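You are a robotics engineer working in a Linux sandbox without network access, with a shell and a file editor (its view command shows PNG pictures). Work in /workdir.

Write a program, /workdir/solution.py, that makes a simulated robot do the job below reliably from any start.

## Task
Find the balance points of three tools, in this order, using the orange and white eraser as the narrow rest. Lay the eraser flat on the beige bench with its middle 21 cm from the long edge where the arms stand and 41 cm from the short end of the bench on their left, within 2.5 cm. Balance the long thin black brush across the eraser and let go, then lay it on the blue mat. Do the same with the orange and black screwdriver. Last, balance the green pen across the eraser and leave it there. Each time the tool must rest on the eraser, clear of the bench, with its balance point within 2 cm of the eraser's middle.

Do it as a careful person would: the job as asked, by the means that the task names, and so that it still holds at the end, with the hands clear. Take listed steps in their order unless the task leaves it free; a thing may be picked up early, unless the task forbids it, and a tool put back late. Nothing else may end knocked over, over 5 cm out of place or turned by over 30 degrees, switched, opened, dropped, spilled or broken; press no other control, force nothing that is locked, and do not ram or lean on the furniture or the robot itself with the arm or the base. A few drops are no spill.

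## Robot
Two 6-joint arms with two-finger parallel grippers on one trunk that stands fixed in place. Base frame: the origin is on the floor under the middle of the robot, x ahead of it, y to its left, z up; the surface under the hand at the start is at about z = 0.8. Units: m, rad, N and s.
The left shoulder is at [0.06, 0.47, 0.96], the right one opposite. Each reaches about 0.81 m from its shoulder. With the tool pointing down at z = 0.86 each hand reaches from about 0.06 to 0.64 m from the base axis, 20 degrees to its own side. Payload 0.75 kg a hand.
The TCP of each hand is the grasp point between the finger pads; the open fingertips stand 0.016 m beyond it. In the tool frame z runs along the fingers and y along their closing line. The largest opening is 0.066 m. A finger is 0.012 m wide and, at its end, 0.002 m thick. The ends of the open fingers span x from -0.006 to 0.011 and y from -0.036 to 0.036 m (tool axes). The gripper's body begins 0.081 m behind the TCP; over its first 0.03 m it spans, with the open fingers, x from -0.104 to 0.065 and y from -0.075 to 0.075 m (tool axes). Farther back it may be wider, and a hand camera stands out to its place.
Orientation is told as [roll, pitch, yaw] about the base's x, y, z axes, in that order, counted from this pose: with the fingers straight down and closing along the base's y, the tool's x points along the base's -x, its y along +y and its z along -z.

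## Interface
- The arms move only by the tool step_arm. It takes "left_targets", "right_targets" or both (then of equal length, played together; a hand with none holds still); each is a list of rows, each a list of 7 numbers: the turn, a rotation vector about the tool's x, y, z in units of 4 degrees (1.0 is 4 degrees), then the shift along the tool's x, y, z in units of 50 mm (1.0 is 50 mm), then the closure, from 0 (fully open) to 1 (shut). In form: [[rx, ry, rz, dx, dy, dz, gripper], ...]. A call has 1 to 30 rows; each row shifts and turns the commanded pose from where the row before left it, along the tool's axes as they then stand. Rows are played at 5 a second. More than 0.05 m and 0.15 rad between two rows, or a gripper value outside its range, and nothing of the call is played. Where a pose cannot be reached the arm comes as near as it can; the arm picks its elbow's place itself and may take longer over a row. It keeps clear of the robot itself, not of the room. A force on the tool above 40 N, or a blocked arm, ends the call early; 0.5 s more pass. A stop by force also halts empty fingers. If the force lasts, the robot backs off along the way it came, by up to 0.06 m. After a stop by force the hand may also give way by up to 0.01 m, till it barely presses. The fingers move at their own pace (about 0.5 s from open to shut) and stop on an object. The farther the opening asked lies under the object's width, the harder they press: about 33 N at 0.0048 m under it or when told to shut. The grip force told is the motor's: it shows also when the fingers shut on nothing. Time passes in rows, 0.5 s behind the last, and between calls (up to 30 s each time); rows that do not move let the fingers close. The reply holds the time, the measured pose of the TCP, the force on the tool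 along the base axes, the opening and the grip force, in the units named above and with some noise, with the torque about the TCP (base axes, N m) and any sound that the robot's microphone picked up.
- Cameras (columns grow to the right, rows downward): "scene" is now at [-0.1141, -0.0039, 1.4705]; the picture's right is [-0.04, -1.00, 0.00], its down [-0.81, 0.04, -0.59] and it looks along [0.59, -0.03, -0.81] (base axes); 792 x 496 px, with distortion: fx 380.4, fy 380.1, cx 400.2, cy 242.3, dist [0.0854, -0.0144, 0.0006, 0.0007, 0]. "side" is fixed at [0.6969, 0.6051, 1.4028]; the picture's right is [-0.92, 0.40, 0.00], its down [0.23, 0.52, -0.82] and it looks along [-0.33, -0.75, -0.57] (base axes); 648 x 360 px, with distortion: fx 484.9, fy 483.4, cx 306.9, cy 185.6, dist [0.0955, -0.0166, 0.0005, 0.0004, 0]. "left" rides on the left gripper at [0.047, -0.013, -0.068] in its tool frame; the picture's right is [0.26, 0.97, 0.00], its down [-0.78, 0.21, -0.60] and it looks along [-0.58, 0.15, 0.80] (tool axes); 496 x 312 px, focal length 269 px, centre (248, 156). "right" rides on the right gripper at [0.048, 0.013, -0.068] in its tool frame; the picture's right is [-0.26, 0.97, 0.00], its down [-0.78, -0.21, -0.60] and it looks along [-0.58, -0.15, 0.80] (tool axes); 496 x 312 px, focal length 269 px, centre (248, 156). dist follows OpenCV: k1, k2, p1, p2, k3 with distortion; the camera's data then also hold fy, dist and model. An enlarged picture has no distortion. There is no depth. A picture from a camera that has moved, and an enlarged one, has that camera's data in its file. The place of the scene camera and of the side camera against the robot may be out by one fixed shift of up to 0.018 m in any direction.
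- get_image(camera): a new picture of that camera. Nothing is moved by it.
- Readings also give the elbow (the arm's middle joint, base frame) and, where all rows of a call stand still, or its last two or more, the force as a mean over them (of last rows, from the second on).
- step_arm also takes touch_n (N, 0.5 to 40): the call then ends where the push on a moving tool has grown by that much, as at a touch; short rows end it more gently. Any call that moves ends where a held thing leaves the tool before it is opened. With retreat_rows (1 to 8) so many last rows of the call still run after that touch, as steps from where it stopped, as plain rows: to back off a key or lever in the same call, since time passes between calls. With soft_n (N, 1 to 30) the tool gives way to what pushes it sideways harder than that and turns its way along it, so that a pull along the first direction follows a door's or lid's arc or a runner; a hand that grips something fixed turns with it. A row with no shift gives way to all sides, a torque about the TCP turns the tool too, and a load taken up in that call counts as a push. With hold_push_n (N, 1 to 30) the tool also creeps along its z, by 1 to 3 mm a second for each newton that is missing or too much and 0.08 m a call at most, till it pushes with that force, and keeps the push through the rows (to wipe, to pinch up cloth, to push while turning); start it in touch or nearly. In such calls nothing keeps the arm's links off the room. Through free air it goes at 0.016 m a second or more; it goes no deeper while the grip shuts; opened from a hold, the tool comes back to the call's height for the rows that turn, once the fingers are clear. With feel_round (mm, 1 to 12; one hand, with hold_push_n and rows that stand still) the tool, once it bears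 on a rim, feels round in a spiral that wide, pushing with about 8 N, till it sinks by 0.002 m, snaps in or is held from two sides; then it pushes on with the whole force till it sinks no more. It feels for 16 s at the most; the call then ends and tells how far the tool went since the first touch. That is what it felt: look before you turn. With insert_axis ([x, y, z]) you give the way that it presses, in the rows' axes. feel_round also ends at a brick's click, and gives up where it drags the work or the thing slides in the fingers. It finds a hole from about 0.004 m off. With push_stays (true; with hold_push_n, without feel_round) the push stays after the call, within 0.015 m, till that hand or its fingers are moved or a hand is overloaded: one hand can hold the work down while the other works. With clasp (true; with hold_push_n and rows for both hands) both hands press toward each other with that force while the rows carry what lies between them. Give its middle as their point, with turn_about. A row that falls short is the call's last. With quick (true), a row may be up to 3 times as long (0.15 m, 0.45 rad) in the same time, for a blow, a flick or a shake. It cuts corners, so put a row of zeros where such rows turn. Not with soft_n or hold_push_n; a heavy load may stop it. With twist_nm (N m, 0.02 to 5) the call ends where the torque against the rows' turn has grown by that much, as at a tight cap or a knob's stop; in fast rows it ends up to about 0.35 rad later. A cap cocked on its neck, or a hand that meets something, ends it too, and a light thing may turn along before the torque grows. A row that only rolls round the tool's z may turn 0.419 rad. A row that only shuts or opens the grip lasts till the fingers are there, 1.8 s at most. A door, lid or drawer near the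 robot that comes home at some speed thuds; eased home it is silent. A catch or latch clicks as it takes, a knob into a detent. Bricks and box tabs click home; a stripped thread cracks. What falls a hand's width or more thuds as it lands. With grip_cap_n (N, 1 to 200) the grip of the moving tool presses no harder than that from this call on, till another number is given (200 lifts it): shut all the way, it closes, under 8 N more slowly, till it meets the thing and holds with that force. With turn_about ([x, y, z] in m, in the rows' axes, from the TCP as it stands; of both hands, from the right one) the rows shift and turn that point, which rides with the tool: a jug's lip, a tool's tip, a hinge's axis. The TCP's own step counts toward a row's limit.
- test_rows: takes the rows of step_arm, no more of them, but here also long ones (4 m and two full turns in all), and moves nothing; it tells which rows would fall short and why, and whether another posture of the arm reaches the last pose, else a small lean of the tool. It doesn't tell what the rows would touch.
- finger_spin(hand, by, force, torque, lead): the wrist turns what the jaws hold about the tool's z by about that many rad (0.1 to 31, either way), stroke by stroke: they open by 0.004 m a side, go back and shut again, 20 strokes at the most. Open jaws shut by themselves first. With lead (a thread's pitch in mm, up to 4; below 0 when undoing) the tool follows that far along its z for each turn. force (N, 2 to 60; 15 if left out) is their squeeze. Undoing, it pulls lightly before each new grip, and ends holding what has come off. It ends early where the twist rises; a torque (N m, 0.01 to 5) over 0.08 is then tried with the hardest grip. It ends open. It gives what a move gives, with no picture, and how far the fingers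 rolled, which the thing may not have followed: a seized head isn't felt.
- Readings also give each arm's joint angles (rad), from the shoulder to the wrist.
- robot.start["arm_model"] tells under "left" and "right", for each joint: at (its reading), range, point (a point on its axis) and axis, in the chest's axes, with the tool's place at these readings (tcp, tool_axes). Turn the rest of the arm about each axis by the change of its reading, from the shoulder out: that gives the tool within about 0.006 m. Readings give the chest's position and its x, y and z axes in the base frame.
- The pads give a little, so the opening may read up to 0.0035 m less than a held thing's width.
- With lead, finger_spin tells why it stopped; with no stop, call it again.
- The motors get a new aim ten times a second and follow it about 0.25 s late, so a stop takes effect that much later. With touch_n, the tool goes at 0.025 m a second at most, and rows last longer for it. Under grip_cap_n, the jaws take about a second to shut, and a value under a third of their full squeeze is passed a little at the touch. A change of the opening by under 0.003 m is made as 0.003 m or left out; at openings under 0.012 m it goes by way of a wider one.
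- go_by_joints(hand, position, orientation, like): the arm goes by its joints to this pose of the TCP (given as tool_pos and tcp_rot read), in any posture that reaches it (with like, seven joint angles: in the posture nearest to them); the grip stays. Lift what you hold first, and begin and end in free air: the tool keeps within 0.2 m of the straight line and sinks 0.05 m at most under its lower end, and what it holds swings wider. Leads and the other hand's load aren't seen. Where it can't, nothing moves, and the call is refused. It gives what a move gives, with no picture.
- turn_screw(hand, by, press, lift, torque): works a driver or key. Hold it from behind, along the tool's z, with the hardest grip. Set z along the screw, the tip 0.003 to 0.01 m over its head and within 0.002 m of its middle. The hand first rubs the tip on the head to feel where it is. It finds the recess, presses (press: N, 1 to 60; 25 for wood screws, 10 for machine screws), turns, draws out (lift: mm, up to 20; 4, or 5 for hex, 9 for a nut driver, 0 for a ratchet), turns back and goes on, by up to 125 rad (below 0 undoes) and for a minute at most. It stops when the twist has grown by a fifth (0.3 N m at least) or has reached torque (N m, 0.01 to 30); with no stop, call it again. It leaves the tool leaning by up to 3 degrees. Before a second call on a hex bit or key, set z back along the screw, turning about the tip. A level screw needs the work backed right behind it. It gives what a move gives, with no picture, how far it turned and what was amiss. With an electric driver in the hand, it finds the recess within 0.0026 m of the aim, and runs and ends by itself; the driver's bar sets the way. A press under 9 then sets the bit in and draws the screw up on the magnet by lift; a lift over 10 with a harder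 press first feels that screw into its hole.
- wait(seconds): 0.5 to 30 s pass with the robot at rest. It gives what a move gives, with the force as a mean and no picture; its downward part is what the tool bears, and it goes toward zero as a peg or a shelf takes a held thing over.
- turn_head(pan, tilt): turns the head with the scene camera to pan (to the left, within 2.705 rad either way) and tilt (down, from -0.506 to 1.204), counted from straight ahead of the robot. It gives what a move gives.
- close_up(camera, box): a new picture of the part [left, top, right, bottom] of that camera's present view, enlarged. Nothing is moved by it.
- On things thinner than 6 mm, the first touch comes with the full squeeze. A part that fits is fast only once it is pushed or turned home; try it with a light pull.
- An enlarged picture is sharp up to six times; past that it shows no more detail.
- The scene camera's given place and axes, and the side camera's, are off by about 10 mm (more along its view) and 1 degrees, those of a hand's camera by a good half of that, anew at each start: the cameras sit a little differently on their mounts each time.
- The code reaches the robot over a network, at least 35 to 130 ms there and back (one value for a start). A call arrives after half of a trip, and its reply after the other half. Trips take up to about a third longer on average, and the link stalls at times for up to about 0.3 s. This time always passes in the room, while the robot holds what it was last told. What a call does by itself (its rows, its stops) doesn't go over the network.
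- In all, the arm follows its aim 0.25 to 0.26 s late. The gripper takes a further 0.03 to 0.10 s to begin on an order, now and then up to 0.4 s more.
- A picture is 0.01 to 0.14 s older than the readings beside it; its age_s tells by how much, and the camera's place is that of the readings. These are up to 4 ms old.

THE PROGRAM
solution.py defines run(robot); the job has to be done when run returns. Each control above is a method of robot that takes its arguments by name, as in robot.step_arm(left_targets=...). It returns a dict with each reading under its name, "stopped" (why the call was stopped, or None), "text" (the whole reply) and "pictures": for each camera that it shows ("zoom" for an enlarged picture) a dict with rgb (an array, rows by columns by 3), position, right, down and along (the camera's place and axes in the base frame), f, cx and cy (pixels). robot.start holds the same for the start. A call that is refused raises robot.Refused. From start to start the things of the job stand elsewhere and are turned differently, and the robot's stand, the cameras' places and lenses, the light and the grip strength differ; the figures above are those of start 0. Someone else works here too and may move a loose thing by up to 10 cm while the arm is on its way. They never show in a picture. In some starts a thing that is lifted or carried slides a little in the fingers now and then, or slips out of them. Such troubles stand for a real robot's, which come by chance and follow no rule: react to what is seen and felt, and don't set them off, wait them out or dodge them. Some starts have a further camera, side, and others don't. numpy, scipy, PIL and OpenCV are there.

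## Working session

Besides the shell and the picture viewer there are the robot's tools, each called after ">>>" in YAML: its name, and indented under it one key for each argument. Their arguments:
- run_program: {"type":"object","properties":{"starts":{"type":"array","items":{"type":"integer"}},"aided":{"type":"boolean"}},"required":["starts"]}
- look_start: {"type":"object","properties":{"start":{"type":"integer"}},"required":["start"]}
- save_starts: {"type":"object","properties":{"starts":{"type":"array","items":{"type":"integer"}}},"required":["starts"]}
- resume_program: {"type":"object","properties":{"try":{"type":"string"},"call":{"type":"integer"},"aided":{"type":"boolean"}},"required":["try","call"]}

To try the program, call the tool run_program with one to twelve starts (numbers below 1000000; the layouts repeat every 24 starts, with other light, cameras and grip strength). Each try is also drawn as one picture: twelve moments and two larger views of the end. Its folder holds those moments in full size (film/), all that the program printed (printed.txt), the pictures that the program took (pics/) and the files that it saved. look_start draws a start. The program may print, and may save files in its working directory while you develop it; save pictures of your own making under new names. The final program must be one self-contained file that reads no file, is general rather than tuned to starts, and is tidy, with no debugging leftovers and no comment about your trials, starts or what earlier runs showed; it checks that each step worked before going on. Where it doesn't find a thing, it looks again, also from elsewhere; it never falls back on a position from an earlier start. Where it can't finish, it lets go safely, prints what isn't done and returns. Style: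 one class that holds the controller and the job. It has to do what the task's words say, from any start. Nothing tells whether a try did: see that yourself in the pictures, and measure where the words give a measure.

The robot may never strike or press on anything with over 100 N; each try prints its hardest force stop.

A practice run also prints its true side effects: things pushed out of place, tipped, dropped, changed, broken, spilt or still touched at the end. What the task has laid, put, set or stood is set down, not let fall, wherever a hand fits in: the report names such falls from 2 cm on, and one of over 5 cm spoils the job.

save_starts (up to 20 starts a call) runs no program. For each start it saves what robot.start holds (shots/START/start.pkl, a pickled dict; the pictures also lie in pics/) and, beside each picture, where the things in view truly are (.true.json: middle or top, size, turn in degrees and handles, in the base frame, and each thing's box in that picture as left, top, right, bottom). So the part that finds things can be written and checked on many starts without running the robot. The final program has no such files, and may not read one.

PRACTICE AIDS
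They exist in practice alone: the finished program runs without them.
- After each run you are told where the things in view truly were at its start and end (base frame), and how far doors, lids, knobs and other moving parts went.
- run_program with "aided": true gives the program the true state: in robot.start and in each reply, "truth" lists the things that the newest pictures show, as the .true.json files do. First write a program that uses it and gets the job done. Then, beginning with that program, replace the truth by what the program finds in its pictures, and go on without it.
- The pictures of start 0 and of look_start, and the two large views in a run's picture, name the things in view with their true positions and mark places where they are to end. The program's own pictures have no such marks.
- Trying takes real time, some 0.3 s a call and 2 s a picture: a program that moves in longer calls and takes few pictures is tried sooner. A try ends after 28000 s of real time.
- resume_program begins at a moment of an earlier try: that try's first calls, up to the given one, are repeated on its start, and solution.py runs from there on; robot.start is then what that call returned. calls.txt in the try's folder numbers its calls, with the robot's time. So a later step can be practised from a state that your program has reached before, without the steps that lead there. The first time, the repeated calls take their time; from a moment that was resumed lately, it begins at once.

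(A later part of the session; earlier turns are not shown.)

```bash
cd /workdir && ls && wc -l src/* && cat build.sh && cat src/a_head.py src/b_geom.py
```

```text
__pycache__
a.txt
base_dev.py
build.sh
checks.py
chk014.png
chk015.png
core.py
dev.py
ed.py
final_014.py
layouts.pkl
lg.sh
m.png
mont.py
o1.txt
pics
runs
shots
showlog.py
solution.py
src
src_007
src_010
src_016
start0
t1.py
t10.py
t11.py
t12.py
t2.py
t3.py
t4.py
t5.py
t6.py
t7.py
t8.py
t9.py
unused.py
vis.py
vis_old.py
x_notes.py
x_res.py
x_tmp.py
   79 src/a_head.py
  386 src/b_geom.py
  144 src/c_est.py
  231 src/d_see.py
  101 src/e_move.py
  157 src/f_plan.py
  287 src/g_job.py
   86 src/z_dev.py
 1471 total
#!/bin/bash
# build.sh dev [extra.py] | final
cd /workdir
cat src/[a-g]_*.py > core.py
if [ "$1" = final ]; then grep -v '#DEV$' core.py > solution.py; else cat core.py src/z_dev.py $2 > solution.py; fi
cat core.py src/z_dev.py > vis.py
python3 -m py_compile solution.py && wc -l solution.py
"""Balance a brush, a screwdriver and a pen on an eraser.

Every thing has a small solid model whose outline is fitted to the pictures. One
Kalman filter holds the things' poses together with the errors of the cameras and
the arms, so each look both finds the things and calibrates the robot.
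"""
import itertools
from collections import Counter
from types import SimpleNamespace

import cv2
import numpy as np
from scipy.spatial import cKDTree
from scipy.spatial.transform import Rotation

HANDS = ("left", "right")
TOOLS = ("brush", "screwdriver", "pen")
LOOSE = ("eraser",) + TOOLS
FLAT_SIDED = ("eraser", "brush")
THINGS = ("bench", "mat") + LOOSE
BENCH_Z = 0.8
RAIL_WIDTH = 0.045                      # metal rail between the beige top and the long edge
SPOT_FROM_FRONT, SPOT_FROM_LEFT = 0.21, 0.41

DARK, ORANGE, GREEN, WHITE, BLUE, BEIGE, METAL, HIDDEN, EMPTY = range(9)

# A thing's x runs along it to its tip. Stations: x, half width, half height (mm) and the
# colour from there on. The first number tells how square the section is (2 is round).
SHAPES = {
    "eraser": (14, [(-31, 10.5, 5.5, METAL), (-29.7, 11.3, 6.1, ORANGE), (8, 11.1, 6.2, WHITE),
                    (28, 11, 6, WHITE), (30.5, 10.3, 4.3, None)]),
    "brush": (6, [(-80, 6.7, 3.9, DARK), (-40, 6.9, 3.8, DARK), (0, 7, 3.8, DARK), (39.9, 7, 3.8, METAL),
                  (40.1, 8.5, 4.3, METAL), (56.5, 8.4, 4.4, METAL), (56.7, 8.3, 2.7, DARK), (79.5, 8.1, 2.5, None)]),
    "screwdriver": (2, [(-102, 6.6, 6.6, ORANGE), (-98.9, 13.3, 13.3, ORANGE), (-95.2, 16.1, 16.1, ORANGE),
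                        (-86, 16.4, 16.4, DARK), (-48.3, 16.3, 16.3, DARK), (-39.5, 15.5, 15.5, DARK),
                        (-25, 12.7, 12.7, ORANGE), (-18.1, 12.3, 12.3, ORANGE), (-7.8, 13.5, 13.5, ORANGE),
                        (-3.6, 12.4, 12.4, ORANGE), (-1.4, 10, 10, ORANGE), (-1.3, 2.8, 2.8, METAL),
                        (45, 2.8, 2.8, METAL), (86.5, 2.9, 2.9, DARK), (98.9, 2.8, 2.8, DARK),
                        (102.3, 1, 1, None)]),
    "pen": (2, [(-71, 1.8, 1.8, METAL), (-63.2, 1.8, 1.8, GREEN), (-63, 2.8, 2.8, GREEN), (-59.5, 4.5, 4.5, GREEN),
                (-13.7, 4.7, 4.7, METAL), (-11.1, 4.7, 4.7, GREEN), (19.3, 4.7, 4.7, DARK),
                (53.2, 4.3, 4.3, METAL), (71, 0.6, 0.6, None)]),
}
MAT_SIZE = (0.26, 0.20, 0.003)
# A shut finger's stations in the tool frame: z, x from, x to, y from, y to (mm).
FINGER = [(16, -2, 7.9, 0, 1.5), (-14, -12.3, 14.1, 2.8, 14.5), (-30, -18, 17.5, 4.3, 21.5),
          (-42, -22, 23, 5, 29.5), (-60, -25, 25, 7.5, 29)]

# Along a thing's x (m): the first guess of its balance point, and the stretch fit for gripping.
BALANCE_GUESS = {"eraser": 0.0, "brush": -0.001, "screwdriver": -0.017, "pen": 0.0}
GRIP_STRETCH = {"eraser": (-0.016, 0.016), "brush": (-0.06, 0.026), "screwdriver": (-0.075, -0.046),
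                "pen": (-0.05, 0.046)}
WIDTH = {"eraser": 0.022, "brush": 0.014, "screwdriver": 0.032, "pen": 0.0095}
AXIS_HEIGHT = {"eraser": 0.0061, "brush": 0.0044, "screwdriver": 0.0127, "pen": 0.005, "mat": 0.0013}
REST_PITCH = {"screwdriver": -0.06}

DOWN = np.diag([-1.0, 1.0, -1.0])
QUARTER_ROLL = np.array([[1.0, 0, 0, 0], [0, 0, -1, 0], [0, 1, 0, 0], [0, 0, 0, 1]])
FULL_OPENING = 0.066
GRIP_FORCE, TOUCH_FORCE = 20, 15
PARKING = {"left": (0.27, 0.47, 1.05), "right": (0.26, -0.55, 1.05)}
HEAD_POSES = ((-0.05, 0.9), (0.3, 0.85), (-0.4, 0.85))
CLUTTER_HEIGHT = 0.07                   # taken for anything on the bench that has no model
MAX_STEPS = 36

# Standard errors: three of place (m) and three of turn (rad), or one for each joint (rad).
SCENE_ERROR = np.array([0.015, 0.015, 0.02, 0.02, 0.02, 0.02])
MOUNT_ERROR = np.array([0.004, 0.004, 0.007, 0.008, 0.008, 0.008])
JOINT_ERROR = np.array([0.016, 0.014, 0.018, 0.04, 0.04, 0.06])
SLACK_ERROR = np.array([0.002, 0.002, 0.002, 0.01, 0.01, 0.01])
FLAW_ERROR = np.array([0.0003, 0.0002, 0.0003, 0.002, 0.002, 0.002])
FLAT_ERROR = np.array([0.04, 0.04, 0.0003, 0.001, 0.001, 0.1])
LYING_ERROR = np.array([0.04, 0.04, 0.0004, 0.02, 0.004, 0.15])
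LEANING_ERROR = np.array([0.02, 0.02, 0.006, 0.1, 0.12, 0.15])
HELD_ERROR = np.array([0.003, 0.0005, 0.001, 0.02, 0.02, 0.015])
SLIDE_ERROR = np.array([0.002, 0.0001, 0.0007, 0.005, 0.02, 0.003])
JOSTLE_ERROR = np.array([0.002, 0.002, 0, 0, 0, 0.04])


def frame(rotation=None, position=(0, 0, 0)):
    pose = np.eye(4)
    if rotation is not None:
        pose[:3, :3] = rotation
    pose[:3, 3] = position
    return pose


def turn(vector):
    return cv2.Rodrigues(np.asarray(vector, float))[0]


def nudge(six):
    """The pose for a shift (first three) and a rotation vector (last three)."""
    return frame(turn(six[3:]), six[:3])


def difference(pose):
    return np.r_[pose[:3, 3], Rotation.from_matrix(pose[:3, :3]).as_rotvec()]


def camera_frame(picture):
    axes = np.array([picture["right"], picture["down"], picture["along"]]).T
    return frame(Rotation.from_matrix(axes).as_matrix(), picture["position"])


def inverse(pose):
    return frame(pose[:3, :3].T, -pose[:3, :3].T @ pose[:3, 3])


def apply(pose, points):
    """Move points by a pose, or by each of a stack of poses."""
    shift = pose[:3, 3] if pose.ndim == 2 else pose[:, None, :3, 3]
    return np.asarray(points, float) @ np.swapaxes(pose[..., :3, :3], -1, -2) + shift


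def lying(position, heading, pitch=0.0):
    return frame(turn([0, 0, heading]) @ turn([0, -pitch, 0]), position)


def resting(name, foot, heading):
    """A thing's pose when it lies by itself on a level surface, with its middle over this point."""
    return lying(np.add(foot, (0, 0, AXIS_HEIGHT[name])), heading, REST_PITCH.get(name, 0.0))


def raised(pose, height):
    return frame(None, (0, 0, height)) @ pose


def heading_of(pose):
    return np.arctan2(pose[1, 0], pose[0, 0])


def pitch_of(pose):
    return np.arcsin(pose[2, 0])


def on_edge(name, pose):
    return name in FLAT_SIDED and abs(pose[2, 1]) > 0.7


def unrolled(pose):
    """The same pose, rolled about its x till its y is level."""
    return lying(pose[:3, 3], heading_of(pose), pitch_of(pose))


def wrap(angle):
    return (angle + np.pi) % (2 * np.pi) - np.pi


def ramp(value, zero, one):
    return np.clip((value - zero) / (one - zero), 0, 1)


def box(xs, ys, zs):
    return np.array(list(itertools.product(xs, ys, zs)), float)


def solid(name):
    """A thing as convex pieces (corners, colour) in its own frame."""
    if name == "bench":
        return [(box((0, 0.9), (0, -1.6), (0,)), BEIGE)]
    if name == "mat":
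        return [(box((-0.5, 0.5), (-0.5, 0.5), (0.5,)) * MAT_SIZE, BLUE)]
    power, stations = SHAPES[name]
    angles = (np.arange(20) + 0.5) * np.pi / 10
    circle = np.c_[np.cos(angles), np.sin(angles)]
    section = np.sign(circle) * np.abs(circle) ** (2 / power)
    section /= section.max()
    rings = [np.c_[np.full(20, x), section * (w, h)] / 1000 for x, w, h, _ in stations]
    return [(np.vstack(rings[i:i + 2]), stations[i][3]) for i in range(len(rings) - 1)]


def fingers(opening, colour):
    """Both fingers as convex pieces in the tool frame; only their ends get the colour."""
    pieces = []
    for side in (-1, 1):
        rings = [(box((a, b), (c, d), (z,)) / 1000 + (0, opening / 2, 0)) * (1, side, 1)
                 for z, a, b, c, d in FINGER]
        pieces += [(np.vstack(rings[i:i + 2]), HIDDEN if i else colour) for i in range(len(rings) - 1)]
    return pieces


HAND_BODY = [(box((-0.025, 0.025), (-0.077, 0.077), (-0.12, -0.06)), HIDDEN),
             (box((0.0, 0.068), (-0.028, 0.028), (-0.11, -0.055)), HIDDEN),
             (box((-0.106, 0.0), (-0.03, 0.03), (-0.15, -0.081)), HIDDEN),
             (box((-0.04, 0.04), (-0.04, 0.04), (-0.24, -0.11)), HIDDEN)]


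def corners_of(pieces):
    return np.vstack([corners for corners, _ in pieces])


def cloud(pieces, spacing):
    """Points spread through convex pieces, for measuring gaps."""
    points = []
    for corners, _ in pieces:
        first, second = np.triu_indices(len(corners), 1)
        count = int(np.ptp(corners, axis=0).max() / spacing) + 2
        points.append(np.linspace(corners[first], corners[second], count).reshape(-1, 3))
    points = np.vstack(points)
    return points[np.unique(np.round(points / spacing), axis=0, return_index=True)[1]]


def spine(name):
    """Points along a thing's axis."""
    stations = SHAPES[name][1]
    return box(np.linspace(stations[0][0], stations[-1][0], 21) / 1000, (0,), (0,))


def clearance(name, points):
    """How far points (in a thing's frame) keep off it at least; below zero, how deep they are in it."""
    xs, widths, heights = np.array([station[:3] for station in SHAPES[name][1]]).T / 1000
    x, y, z = points.T
    beyond = [xs[0] - x, x - xs[-1], np.abs(y) - np.interp(x, xs, widths), np.abs(z) - np.interp(x, xs, heights)]
    return np.max(beyond, axis=0).min(initial=np.inf)


def project(lens, points):
    return lens.centre + lens.f * points[..., :2] / points[..., 2:]


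def silhouette(lens, corners, near=0.008):
    """The corners (camera frame) that make up a convex piece's outline, in order."""
    behind = corners[:, 2] < near
    if behind.all():
        return corners[:0]
    if behind.any():
        a, b = corners[~behind][:, None], corners[behind][None]
        cuts = a + (b - a) * (near - a[..., 2:]) / (b[..., 2:] - a[..., 2:])
        corners = np.vstack([corners[~behind], cuts.reshape(-1, 3)])
    return corners[cv2.convexHull(project(lens, corners).astype(np.float32), returnPoints=False)[:, 0]]


def paint(canvas, lens, pose, pieces, margin=0):
    """Paint the pieces' colours, far ones first; return their outlines."""
    eye = inverse(pose)[0, 3]

    def order(piece):
        along = piece[0][:, 0]
        return piece[1] == HIDDEN, -max(along.min() - eye, eye - along.max())

    outlines = []
    for corners, colour in sorted(pieces, key=order):
        outline = silhouette(lens, apply(pose, corners))
        if len(outline) > 2:
            polygon = np.round(project(lens, outline) * 16).astype(np.int32)
            cv2.fillConvexPoly(canvas, polygon, colour, shift=4)
            if margin:
                cv2.polylines(canvas, [polygon], True, colour, 2 * margin, shift=4)
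            outlines.append((outline, colour))
    return outlines


def sample(image, pixels):
    pixels = pixels.astype(np.float32)
    return cv2.remap(image, pixels[..., 0], pixels[..., 1], cv2.INTER_LINEAR, borderMode=cv2.BORDER_REPLICATE)


def colour_shares(rgb, on_bench):
    """How far each pixel has each colour, judged against the bench's beige."""
    soft = cv2.GaussianBlur(rgb, (0, 0), 0.8) + 6
    red, green, blue = cv2.split(soft)
    beige = (green > 1.04 * blue) & (red > blue) & (green > 0.55 * np.percentile(green, 90))
    if (beige & on_bench).sum() > 2000:
        beige &= on_bench
    reference = np.median(soft[beige], axis=0) if beige.sum() > 200 else np.float32([190, 178, 146])
    red, green, blue = cv2.split(np.log(soft / reference))
    warm, cold, light = red - green, blue - green, (red + green + blue) / 3
    shares = {ORANGE: ramp(warm, 0.10, 0.18) * ramp(cold, -0.03, -0.10) * ramp(light, -1.6, -1.2),
              GREEN: ramp(warm, -0.12, -0.24) * ramp(cold, 0.10, 0.02) * ramp(light, -1.6, -1.2),
              BLUE: ramp(warm, -0.11, -0.19) * ramp(cold, 0.08, 0.16) * ramp(light, -0.9, -0.65)}
    plain = np.clip(1 - sum(shares.values()), 0, 1)
    grey = ramp(cold, 0.03, 0.10)
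    shares[DARK] = plain * ramp(light - 0.25 * grey, -0.7, -0.9)
    shares[WHITE] = (plain - shares[DARK]) * grey
    shares[BEIGE] = (plain - shares[DARK]) * (1 - grey)
    return shares


def edge_points(lens, pose, pieces, hidden):
    """Points on a model's visible edges: place (own frame), pixel, normal, colours inside and out."""
    canvas = np.full(hidden.shape, EMPTY, np.uint8)
    outlines = paint(canvas, lens, pose, pieces)
    canvas[hidden] = HIDDEN
    points, normals, colours = [np.zeros((0, 3))], [np.zeros((0, 2))], []
    for outline, colour in outlines:
        if colour == HIDDEN:
            continue
        ring = np.vstack([outline, outline[:1]])
        sides = np.diff(project(lens, ring), axis=0)
        lengths = np.hypot(*sides.T) + 1e-9
        ends = np.cumsum(lengths)
        marks = np.arange(0.5, ends[-1], 8 if colour in (BEIGE, BLUE) else 3)
        side = np.searchsorted(ends, marks)
        rest = ((ends[side] - marks) / lengths[side])[:, None]
        a, b = rest / ring[side, 2:], (1 - rest) / ring[side + 1, 2:]
        points.append((a * ring[side] + b * ring[side + 1]) / (a + b))
        normals.append(sides[side][:, ::-1] * (1, -1) / lengths[side, None])
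        colours += [colour] * len(marks)
    points, normals, colours = np.vstack(points), np.vstack(normals), np.array(colours, int)
    pixels = project(lens, points)
    keep = np.flatnonzero(((pixels > 4) & (pixels < np.array(hidden.shape[::-1]) - 5)).all(axis=1))
    inner, outer = (canvas[tuple(np.round(pixels[keep] + step * normals[keep]).astype(int).T[::-1])]
                    for step in (-1.2, 2))
    edge = (inner == colours[keep]) & (outer != inner) & (outer != HIDDEN) & (np.minimum(inner, outer) < METAL)
    keep = keep[edge]
    return apply(inverse(pose), points[keep]), pixels[keep], normals[keep], inner[edge], outer[edge]


def match_edges(view, pose, pieces, hidden, reach):
    """Seek each model edge up to `reach` pixels along its normal; the few crosswise ones are worth more."""
    points, pixels, normals, inner, outer = edge_points(view.lens, pose, pieces, hidden)
    if len(points) == 0:
        return SimpleNamespace(points=points)
    steps = np.arange(-reach - 3, reach + 4)
    lines = pixels[:, None] + steps[:, None] * normals[:, None]
    shares = np.zeros((EMPTY + 1,) + lines.shape[:2])
    for colour, share in view.shares.items():
        shares[colour] = sample(share, lines)
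    rows = np.arange(len(points))
    inside, outside = shares[inner, rows], shares[outer, rows]
    inside = np.where(inner[:, None] == METAL, 1 - outside, inside)
    outside = np.where(outer[:, None] >= METAL, 1 - inside, outside)
    outside *= np.where(outer[:, None] == EMPTY, 1 - shares[DARK], 1)

    def around(values, offsets):
        return np.mean([values[:, 3 + k:len(steps) - 3 + k] for k in offsets], axis=0)

    strength = around(inside, (-3, -2, -1)) + around(outside, (1, 2, 3)) - 1
    best = np.argmax(strength - 0.2 * np.abs(steps[3:-3]) / reach, axis=1)
    found = strength[rows, best] > 0.5
    faint = (inner == WHITE) & (shares[BEIGE, :, reach + 6] < 0.5) | np.isin([inner, outer], (DARK, METAL)).all(axis=0)
    sought = found | ~faint
    lengthwise = project(view.lens, apply(pose, points + (0.001, 0, 0))) - pixels
    worth = 1 + 3 * (lengthwise * normals).sum(axis=1) ** 2 / ((lengthwise ** 2).sum(axis=1) + 1e-9)
    pixels = lines[rows, best + 3]
    fine = np.arange(-3, 3.1, 0.5)
    for _ in range(2):
        profile = sample(view.rgb, pixels[:, None] + fine[:, None] * normals[:, None])
        profile -= profile[:, -2:].mean(axis=1, keepdims=True)
        contrast = profile[:, :2].mean(axis=1, keepdims=True)
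        within = (profile * contrast).sum(axis=2) / ((contrast ** 2).sum(axis=2) + 1)
        pixels = pixels + normals * (0.5 * ramp(within, 0.2, 0.8).sum(axis=1, keepdims=True) - 3.25)
    return SimpleNamespace(points=points[found], pixels=pixels[found], normals=normals[found], worth=worth[found],
                           sought=sought.sum(), full_worth=worth[sought].sum())


def edge_errors(lens, pose, edges):
    """How far each matched edge is missed, how that changes with the pose, and its noise (pixels)."""
    seen = apply(pose, edges.points)
    misses = ((edges.pixels - project(lens, seen)) * edges.normals).sum(axis=1)
    scale = lens.f / np.maximum(seen[:, 2], 0.005)
    depthwise = -(edges.normals * seen[:, :2]).sum(axis=1) * scale / lens.f
    slope = (np.c_[edges.normals, depthwise] * scale[:, None]) @ pose[:3, :3]
    return misses, np.c_[slope, np.cross(edges.points, slope)], np.hypot(0.5, 0.0003 * scale)


def beats(new, old, margin):
    """Whether a fit is clearly better than another, both in what it explains and in what it leaves out."""
    return new and (not old or (old.merit < (1 - 1.5 * margin) * new.merit and old.whole < new.whole - margin))


def from_above(view, camera, places):
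    """The pixels at which a grid of places shows."""
    seen = apply(inverse(camera), places)
    seen[..., 2] = np.maximum(seen[..., 2], 1e-3)
    return np.clip(project(view.lens, seen), -9, 9999)


def in_sight(hidden, pixels):
    return sample(np.pad(np.float32(~hidden)[1:-1, 1:-1], 1), pixels)


def search(view, camera, pieces, hidden, guess, extent, headings):
    """Slide and turn a model over the picture, seen from above; return the best find and the best reversed one."""
    size = max(np.linalg.norm(corners, axis=1).max() for corners, _ in pieces) + 0.015
    cell, drop = 0.002, camera[2, 3] - guess[2, 3]
    above = frame(np.diag([1.0, -1.0, -1.0]), camera[:3, 3])
    middle = apply(inverse(above), guess[:3, 3])[:2] / cell
    half, slack = int(size / cell), (np.asarray(extent) / cell).astype(int)
    u, v = np.meshgrid(*(np.arange(-half - s, half + s + 1) * cell for s in slack))
    pixels = from_above(view, camera, guess[:3, 3] + np.dstack([u, -v, 0 * u]))
    visible = in_sight(hidden, pixels)
    colours = {colour for _, colour in pieces if colour < METAL}
    maps = {colour: visible * (2 * sample(view.shares[colour], pixels) - 1) for colour in colours}
    lens = SimpleNamespace(f=drop / cell, centre=half - middle)
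    finds = []
    for heading in headings:
        pose = frame(turn([0, 0, heading]) @ guess[:3, :3], guess[:3, 3])
        canvas = np.full((2 * half + 1,) * 2, EMPTY, np.uint8)
        paint(canvas, lens, inverse(above) @ pose, pieces)
        score, total = 0, 1e-6
        for colour in colours:
            part = np.float32(canvas == colour)
            rim = cv2.dilate(part, np.ones((7, 7), np.uint8)) - part
            inside, outside = (0.6, 0.4) if colour == WHITE else (1, 1)
            kernel = inside * part - outside * rim * part.sum() / max(rim.sum(), 1)
            score = score + cv2.matchTemplate(maps[colour], np.float32(kernel), cv2.TM_CCORR)
            total += np.abs(kernel).sum()
        _, top, _, place = cv2.minMaxLoc(score / total)
        pose[:2, 3] += (place - slack) * (cell, -cell)
        finds.append(SimpleNamespace(score=top, pose=pose, view=view))
    best, *rest = sorted(finds, key=lambda find: -find.score)
    return [best] + [find for find in rest if find.pose[:3, 0] @ best.pose[:3, 0] < -0.9][:1]


def arm_sizes(start, hand):
    model = start["arm_model"][hand]
    joints = np.array([model["point"][1], model["point"][3], model["point"][5], model["tcp"]])
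    upper, fore, last = np.linalg.norm(np.diff(joints, axis=0), axis=1)
    return SimpleNamespace(shoulder=joints[0] + start["chest position"], upper=upper, fore=fore, last=last)


def forward(arm, angles):
    """The tool's pose for swing, shoulder, elbow, forearm roll, wrist bend and wrist roll."""
    rotation, position = np.eye(3), arm.shoulder
    for angle, axis, length in zip(angles, (2, 1, 1, 2, 1, 2), (0, arm.upper, arm.fore, 0, arm.last, 0)):
        rotation = rotation @ turn(angle * np.eye(3)[axis])
        position = position + length * rotation[:, 2]
    return frame(rotation, position)


def backward(arm, poses):
    """The joint angles for each of a stack of tool poses."""
    wrist = poses[:, :3, 3] - arm.last * poses[:, :3, 2] - arm.shoulder
    span = np.linalg.norm(wrist, axis=1)
    swing = np.arctan2(wrist[:, 1], wrist[:, 0])
    elbow = np.arccos(np.clip((span ** 2 - arm.upper ** 2 - arm.fore ** 2) / (2 * arm.upper * arm.fore), -1, 1))
    shoulder = np.arccos(wrist[:, 2] / span) - np.arctan2(np.sin(elbow), arm.upper / arm.fore + np.cos(elbow))
    forearm = Rotation.from_euler("ZY", np.c_[swing, shoulder + elbow]).as_matrix()
    rest = np.swapaxes(forearm, 1, 2) @ poses[:, :3, :3]
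    return np.c_[swing, shoulder, elbow, np.arctan2(rest[:, 1, 2], rest[:, 0, 2]),
                 np.arccos(np.clip(rest[:, 2, 2], -1, 1)), np.arctan2(rest[:, 2, 1], -rest[:, 2, 0])]


def strain(arm, poses):
    """How awkward each tool pose is for the arm; infinite where it can't be worked in."""
    _, _, elbow, twist, bend, roll = np.abs(backward(arm, poses)).T
    radius = np.linalg.norm(poses[:, :2, 3] - arm.shoulder[:2], axis=1)
    cost = (6 * ramp(elbow, 1.05, 0.62) ** 2 + 6 * ramp(bend, 0.65, 0.2) ** 2 + 9 * ramp(radius, 0.21, 0.15) ** 2
            + (twist / 1.2) ** 2 + (roll / 1.8) ** 4)
    return np.where((elbow > 0.62) & (bend > 0.2) & (twist < 2.2) & (roll < 2.85), cost, np.inf)


def friction_band(arm, angles):
    """How far each joint's reading lies above its command while it grows, and while it shrinks."""
    lever = arm.upper * np.sin(angles[1]) + arm.fore * np.sin(angles[1] + angles[2])
    return (np.array([-0.002, 0.004, -0.001, -0.003, -0.003, -0.002]),
            np.array([0.002, 0.09 * lever, 0.013, 0.003, 0.004, 0.002]))


def straight_path(arm, start, goal, pace):
    """Tool poses along a straight line, turning the way round that the wrist can follow."""
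    def facing(pose):
        bearing = np.arctan2(*(pose[:2, 3] - arm.shoulder[:2])[::-1])
        return bearing + wrap(np.arctan2(-pose[0, 1], pose[1, 1]) - bearing)

    swing = np.array([0, 0, facing(goal) - facing(start)])
    lean = Rotation.from_matrix((turn(swing) @ start[:3, :3]).T @ goal[:3, :3]).as_rotvec()
    shift = goal[:3, 3] - start[:3, 3]
    count = int(max(np.linalg.norm(shift), 0.22 * (abs(swing[2]) + np.linalg.norm(lean))) / pace) + 1
    return np.array([frame(turn(part * swing) @ start[:3, :3] @ turn(part * lean), start[:3, 3] + part * shift)
                     for part in np.linspace(0, 1, count + 1)])
```

```bash
cd /workdir && cat src/e_move.py src/f_plan.py
```

```text
    # ---------------------------------------------------------------- moving

    def play(self, hand, steps):
        """Play steps of the commanded pose (shift and turn in the tool's axes) as rows."""
        rows = [[*map(float, step[3:] / np.radians(4)), *map(float, step[:3] / 0.05), self.closures[hand]]
                for step in steps]
        for first in range(0, len(rows), 30):
            targets = {hand + "_targets": rows[first:first + 30]}
            self.take_reading(self.robot.step_arm(grip_cap_n=GRIP_FORCE, **targets))
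            if self.reading["stopped"]:
                self.aims[hand] = self.angles[hand]
                raise RuntimeError(f"the {hand} arm stopped: {self.reading['stopped']}")

    def aim(self, hand, postures):
        """Lead the commanded pose through these joint angles."""
        arm, steps = self.arms[hand], []
        poses = [forward(arm, angles) for angles in (self.aims[hand], *postures)]
        for before, after in zip(poses, poses[1:]):
            whole = difference(inverse(before) @ after)
            count = int(max(np.linalg.norm(whole[:3]) / 0.048, np.linalg.norm(whole[3:]) / 0.145)) + 1
            steps += [difference(inverse(nudge(whole * i / count)) @ nudge(whole * (i + 1) / count))
                      for i in range(count)]
        self.parked.discard(hand)
        self.play(hand, steps + [np.zeros(6)])
        low, high = friction_band(arm, self.angles[hand])
        self.aims[hand] = np.clip(postures[-1], self.angles[hand] - high - 0.03, self.angles[hand] - low + 0.03)

    def move(self, hand, goal, pace=0.03):
        """Move the tool straight to a true pose, leading each joint by what friction holds it back."""
        arm = self.arms[hand]
        postures = np.unwrap(backward(arm, straight_path(arm, self.pose(hand), goal, pace)), axis=0)
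        postures += self.angles[hand] - postures[0]
        lag, commands = self.angles[hand] - self.aims[hand], []
        excess = lag - np.clip(lag, *friction_band(arm, postures[0]))
        for before, after in zip(postures, postures[1:]):
            low, high = friction_band(arm, after)
            sliding = np.where(after > before, low + np.minimum(excess, 0), high + np.maximum(excess, 0))
            lag = lag + (sliding - lag) * ramp(np.abs(after - before), 0.001, 0.003)
            commands.append(after - lag)
        self.aim(hand, commands)

    def settle(self, hand, goal, tolerance=0.0015):
        """Move gently to a pose, and correct what is left of the way unless the tool is held up."""
        for _ in range(5):
            error = difference(inverse(self.pose(hand)) @ goal)
            if np.linalg.norm(error[:3]) < tolerance and np.linalg.norm(error[3:]) < 8 * tolerance:
                break
            self.move(hand, goal, 0.008)
            if self.held_up(hand, goal):
                break

    def held_up(self, hand, goal):
        return self.pose(hand)[2, 3] > goal[2, 3] + 0.001 and self.reading[hand + "_force"][2] > TOUCH_FORCE

    def relax(self, hand):
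        """Ease the commands off, so that friction alone holds the arm where it is."""
        low, high = friction_band(self.arms[hand], self.angles[hand])
        self.aim(hand, [self.angles[hand] - (2 * low + high) / 3])

    def touch_down(self, hand, goal):
        """Lower the tool through a pose till it is held up, and take the load off again."""
        self.settle(hand, raised(goal, 0.004))
        shortfall = 0
        for _ in range(8):
            height = self.pose(hand)[2, 3] - goal[2, 3] - 0.0025
            self.move(hand, raised(goal, height))
            missed = self.pose(hand)[2, 3] - goal[2, 3] - height
            shortfall = shortfall + missed if missed > 0.001 else 0
            if shortfall > 0.0035 or self.held_up(hand, raised(goal, height)) or height < -0.007:
                break
        self.relax(hand)

    def set_opening(self, hand, width):
        closure = float(np.clip(1 - width / FULL_OPENING, 0, 1))
        if closure != self.closures[hand]:
            self.closures[hand] = closure
            self.play(hand, np.zeros((3, 6)))

    def hover(self, hand, pose, name=None):
        """Stand the hand upright, facing as this pose does: above it, or where its camera overlooks a thing."""
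        ahead, shoulder = np.cross(pose[:3, 1], (0, 0, 1))[:2], self.arms[hand].shoulder[:2]
        reach = (self.pose(name)[:2, 3] - 0.08 * ahead if name else pose[:2, 3]) - shoulder
        place = shoulder + reach * np.clip(np.hypot(*reach), 0.2, 0.52) / np.hypot(*reach)
        self.move(hand, lying((*place, BENCH_Z + 0.12), np.arctan2(ahead[1], ahead[0])) @ frame(DOWN))

    def withdraw(self, hand):
        """Lift the empty hand straight out from among the things."""
        if self.pose(hand)[2, 3] < BENCH_Z + 0.1:
            self.move(hand, raised(self.pose(hand), 0.04), 0.01)
            self.hover(hand, self.pose(hand))
        self.set_opening(hand, FULL_OPENING)

    def park(self, hand):
        if hand not in self.parked:
            self.withdraw(hand)
            self.move(hand, frame(DOWN, PARKING[hand]))
            self.aims[hand] = backward(self.arms[hand], frame(DOWN, PARKING[hand])[None])[0]
            self.take_reading(self.robot.go_by_joints(hand=hand, position=list(PARKING[hand]), orientation=[0, 0, 0],
                                                      like=list(self.reading[hand + "_joint angles"])))
            self.parked.add(hand)

    # ---------------------------------------------------------------- planning

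    def spot(self):
        """The eraser's wanted pose, with its length across the bench."""
        return self.pose("bench") @ frame(None, (SPOT_FROM_FRONT - RAIL_WIDTH, -SPOT_FROM_LEFT, AXIS_HEIGHT["eraser"]))

    def mat_inset(self, points):
        """How far points lie inside the mat's edges."""
        return (np.array(MAT_SIZE[:2]) / 2 - np.abs(apply(inverse(self.pose("mat")), points)[..., :2])).min(axis=-1)

    def spot_distance(self, points, half_length):
        """How far points lie from the strip that the eraser and a tool across it take up."""
        beyond = np.abs(apply(inverse(self.spot()), points)[..., :2]) - (0.031, half_length)
        return np.linalg.norm(np.maximum(beyond, 0), axis=-1)

    def gap(self, name, poses, other):
        """The gap, seen from above, between a thing at these poses and another where it lies."""
        axis = apply(self.pose(other), spine(other))[:, :2]
        distances = cKDTree(axis).query(apply(poses, spine(name))[..., :2])[0]
        return distances.min(axis=-1) - (WIDTH[name] + WIDTH[other]) / 2

    def crowding(self, name, poses):
        """The cost of laying a thing at these poses for its nearness to everything else."""
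        gaps = [self.gap(name, poses, other) for other in self.others(name)]
        distances = cKDTree(self.clutter).query(apply(poses, spine(name)), distance_upper_bound=0.07)[0]
        gap = np.min(gaps + [distances.min(axis=1) - WIDTH[name] / 2], axis=0)
        return np.where(gap > 0.008, 4 * ramp(gap, 0.04, 0.008) ** 2, np.inf)

    def spot_goals(self, name):
        turns = np.radians([0, 15, -15])
        poses = np.array([self.spot() @ lying((0, 0, 0), angle + flip) for flip in (0, np.pi) for angle in turns])
        return SimpleNamespace(support="bench", poses=poses, costs=np.tile(6 * np.abs(turns), 2))

    def balance_goals(self, name):
        eraser = self.pose("eraser")
        above = (*eraser[:2, 3], BENCH_Z + 2 * AXIS_HEIGHT["eraser"] + AXIS_HEIGHT[name])
        poses = np.array([lying(above, heading_of(eraser) + angle) @ frame(None, (-self.balance_points[name], 0, 0))
                          for angle in (np.pi / 2, -np.pi / 2)])
        gap = np.min([self.gap(name, poses, other) for other in TOOLS if other != name], axis=0)
        return SimpleNamespace(support="eraser", poses=poses, costs=3 * ramp(gap, 0.02, 0))

    def mat_goals(self, name):
        """Poses on the mat; the brush leaves the screwdriver's best place free."""
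        places = box(np.arange(-0.1, 0.101, 0.01), np.arange(-0.07, 0.071, 0.01), (MAT_SIZE[2] / 2,))
        poses = self.pose("mat") @ np.array([resting(name, place, heading) for place in places
                                             for heading in np.radians(np.arange(0, 360, 15))])
        points = apply(poses, spine(name))
        inset = self.mat_inset(points).min(axis=1) - WIDTH[name] / 4
        costs = self.crowding(name, poses) + 3 * ramp(inset, 0.025, 0) ** 2 + 250 * np.maximum(-inset, 0)
        if name == "brush" and "screwdriver" not in self.balanced:
            later = self.mat_goals("screwdriver")
            best = np.argmin(np.min([self.laying_costs(grasp, later) for grasp in self.grasps("screwdriver")], axis=0))
            distances = cKDTree(apply(later.poses[best], spine("screwdriver"))).query(points)[0].min(axis=1)
            costs = costs + 5 * ramp(distances, 0.055, 0.035)
        return SimpleNamespace(support="mat", poses=poses, costs=costs)

    def free_goals(self, name):
        """Poses on the bare bench, away from its edges and from the eraser's spot."""
        places = box(np.arange(0.03, 0.36, 0.025), -np.arange(0.06, 0.85, 0.03), (0,))
        poses = np.array([resting(name, place, heading) for place in places
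                          for heading in np.radians(np.arange(0, 360, 30))])
        margin = (apply(poses, spine(name))[..., :2] * (1, -1)).min(axis=(1, 2))
        poses, margin = self.pose("bench") @ poses[margin > 0], margin[margin > 0]
        points = apply(poses, spine(name))
        free = (self.spot_distance(points, 0.1).min(axis=1) > 0.035) & (self.mat_inset(points).max(axis=1) < -0.02)
        costs = self.crowding(name, poses[free]) + ramp(margin[free], 0.04, 0)
        return SimpleNamespace(support="bench", poses=poses[free], costs=costs)

    def relay_goals(self, name, goals):
        """Free poses, each with the cost of taking the thing on from there to a goal."""
        relays = self.free_goals(name)
        relays.costs += np.min([strain(self.arms[grasp.hand], relays.poses @ grasp.pose)
                                + self.laying_costs(grasp, goals).min() for grasp in self.grasps(name)], axis=0)
        return relays

    def grasps(self, name):
        """Ways to hold a thing by its sides (the tool's pose in its frame); one that keeps failing costs more."""
        balance, depth = np.clip(self.balance_points[name], *GRIP_STRETCH[name]), min(AXIS_HEIGHT[name], 0.009)
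        tips = corners_of(fingers(0, DARK))
        for way, tilt in itertools.product((1, -1), np.radians([0, 10, 18, 25, 31, 36, 40])):
            rotation = turn([0, 0, (way < 0) * np.pi]) @ turn([0, -tilt, 0]) @ DOWN
            height = -depth - (tips @ rotation[2]).min()
            for along in np.unique(np.clip(balance + np.array([-0.05, -0.024, 0, 0.024, 0.05]), *GRIP_STRETCH[name])):
                pose = frame(rotation, (along - rotation[0] @ (0.003, 0, 0.011), 0, height))
                cost = (tilt / 0.35) ** 2 + ((way * (balance - along) - 0.008) / 0.03) ** 2
                for hand in HANDS:
                    kind = (name, hand, way, tilt)
                    yield SimpleNamespace(hand=hand, pose=pose, kind=kind, cost=cost + 3 * (self.attempts[kind] // 2))

    def laying_costs(self, grasp, goals):
        arm = self.arms[grasp.hand]
        wrists = apply(goals.poses, [grasp.pose[:3, 3] - arm.last * grasp.pose[:3, 2]])[:, 0]
        near = np.isfinite(goals.costs) & (np.linalg.norm(wrists - arm.shoulder, axis=1) < arm.upper + arm.fore)
        costs = np.full(len(near), np.inf)
        if near.any():
            costs[near] = grasp.cost + goals.costs[near] + strain(arm, goals.poses[near] @ grasp.pose)
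        return costs

    def obstacles(self, name):
        """What the hand must keep off while it handles a thing."""
        poses = {other: self.pose(other) for other in self.others(name)}
        everything = np.vstack([apply(pose, self.clouds[other]) for other, pose in poses.items()] + [self.clutter])
        return SimpleNamespace(things=poses, clutter=cKDTree(self.clutter), points=everything)

    def room(self, name, pose, obstacles):
        """The best opening for the hand round a thing at this pose, with its cost and its clearance."""
        choices = []
        for spare, cost in ((0.028, 0), (0.02, 0.3), (0.012, 1.5), (0.008, 3)):
            opening = WIDTH[name] + spare
            if opening not in self.clouds:
                pieces = fingers(opening, DARK)
                self.clouds[opening] = np.vstack([cloud(pieces[::4], 0.003), cloud(pieces, 0.012), self.clouds["hand"]])
            points = apply(pose, self.clouds[opening])
            points = points[points[:, 2] < BENCH_Z + CLUTTER_HEIGHT + 0.02]
            to_things = min(clearance(other, apply(inverse(lies), points)) for other, lies in obstacles.things.items())
            to_clutter = obstacles.clutter.query(points, distance_upper_bound=0.02)[0].min(initial=0.02)
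            crowded = 10 * ramp(to_things, 0.007, -0.001) ** 2 + 3000 * max(-to_things, 0)
            crowded += 20 * ramp(to_clutter, 0.02, 0.004) ** 2
            choices.append(SimpleNamespace(cost=cost + crowded, opening=opening, clearance=to_things))
            if crowded < 0.2:
                break
        return min(choices, key=lambda choice: choice.cost)

    def carry_height(self, name, grasp, start, end, obstacles):
        """How high a thing's underside must ride over the bench; infinite if the arm can't follow."""
        arm = self.arms[grasp.hand]
        path = straight_path(arm, start, end, 0.015)
        if len(path) > 4 and not np.isfinite(strain(arm, path[2:-2])).all():
            return np.inf
        swept = apply(path @ inverse(grasp.pose), spine(name)).reshape(-1, 3)[:, :2]
        under = cKDTree(swept).query(obstacles.points[:, :2], distance_upper_bound=WIDTH[name] / 2 + 0.012)[0]
        return np.max(obstacles.points[np.isfinite(under), 2], initial=BENCH_Z + 0.004) - BENCH_Z + 0.014

    def plan(self, name, goals, grasps):
        """The cheapest way to take a thing to one of the goals, or None."""
        obstacles, lies = self.obstacles(name), unrolled(self.pose(name))
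        detours = 2 * np.linalg.norm(apply(goals.poses, spine(name)) - apply(lies, spine(name)), axis=2).max(axis=1)
        candidates = []
        for grasp in grasps:
            start = lies @ grasp.pose
            cost = 0 if self.holder[name] else strain(self.arms[grasp.hand], start[None])[0]
            if np.isfinite(cost):
                room = self.room(name, start, obstacles)
                costs = cost + room.cost + detours + self.laying_costs(grasp, goals)
                candidates += [SimpleNamespace(cost=costs[i], grasp=grasp, room=room, goal=goals.poses[i])
                               for i in np.argsort(costs)[:40] if np.isfinite(costs[i])]
        best, least = None, np.inf
        for plan in sorted(candidates, key=lambda plan: plan.cost)[:200]:
            if plan.cost < least:
                end = plan.goal @ plan.grasp.pose
                height = self.carry_height(name, plan.grasp, lies @ plan.grasp.pose, end, obstacles)
                plan.cost += self.room(name, end, obstacles).cost + (max(height - 0.027, 0) / 0.015) ** 2
                if plan.cost < least:
                    best, least = plan, plan.cost
                    best.support, best.on_support = goals.support, inverse(self.pose(goals.support)) @ plan.goal
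        return best
```

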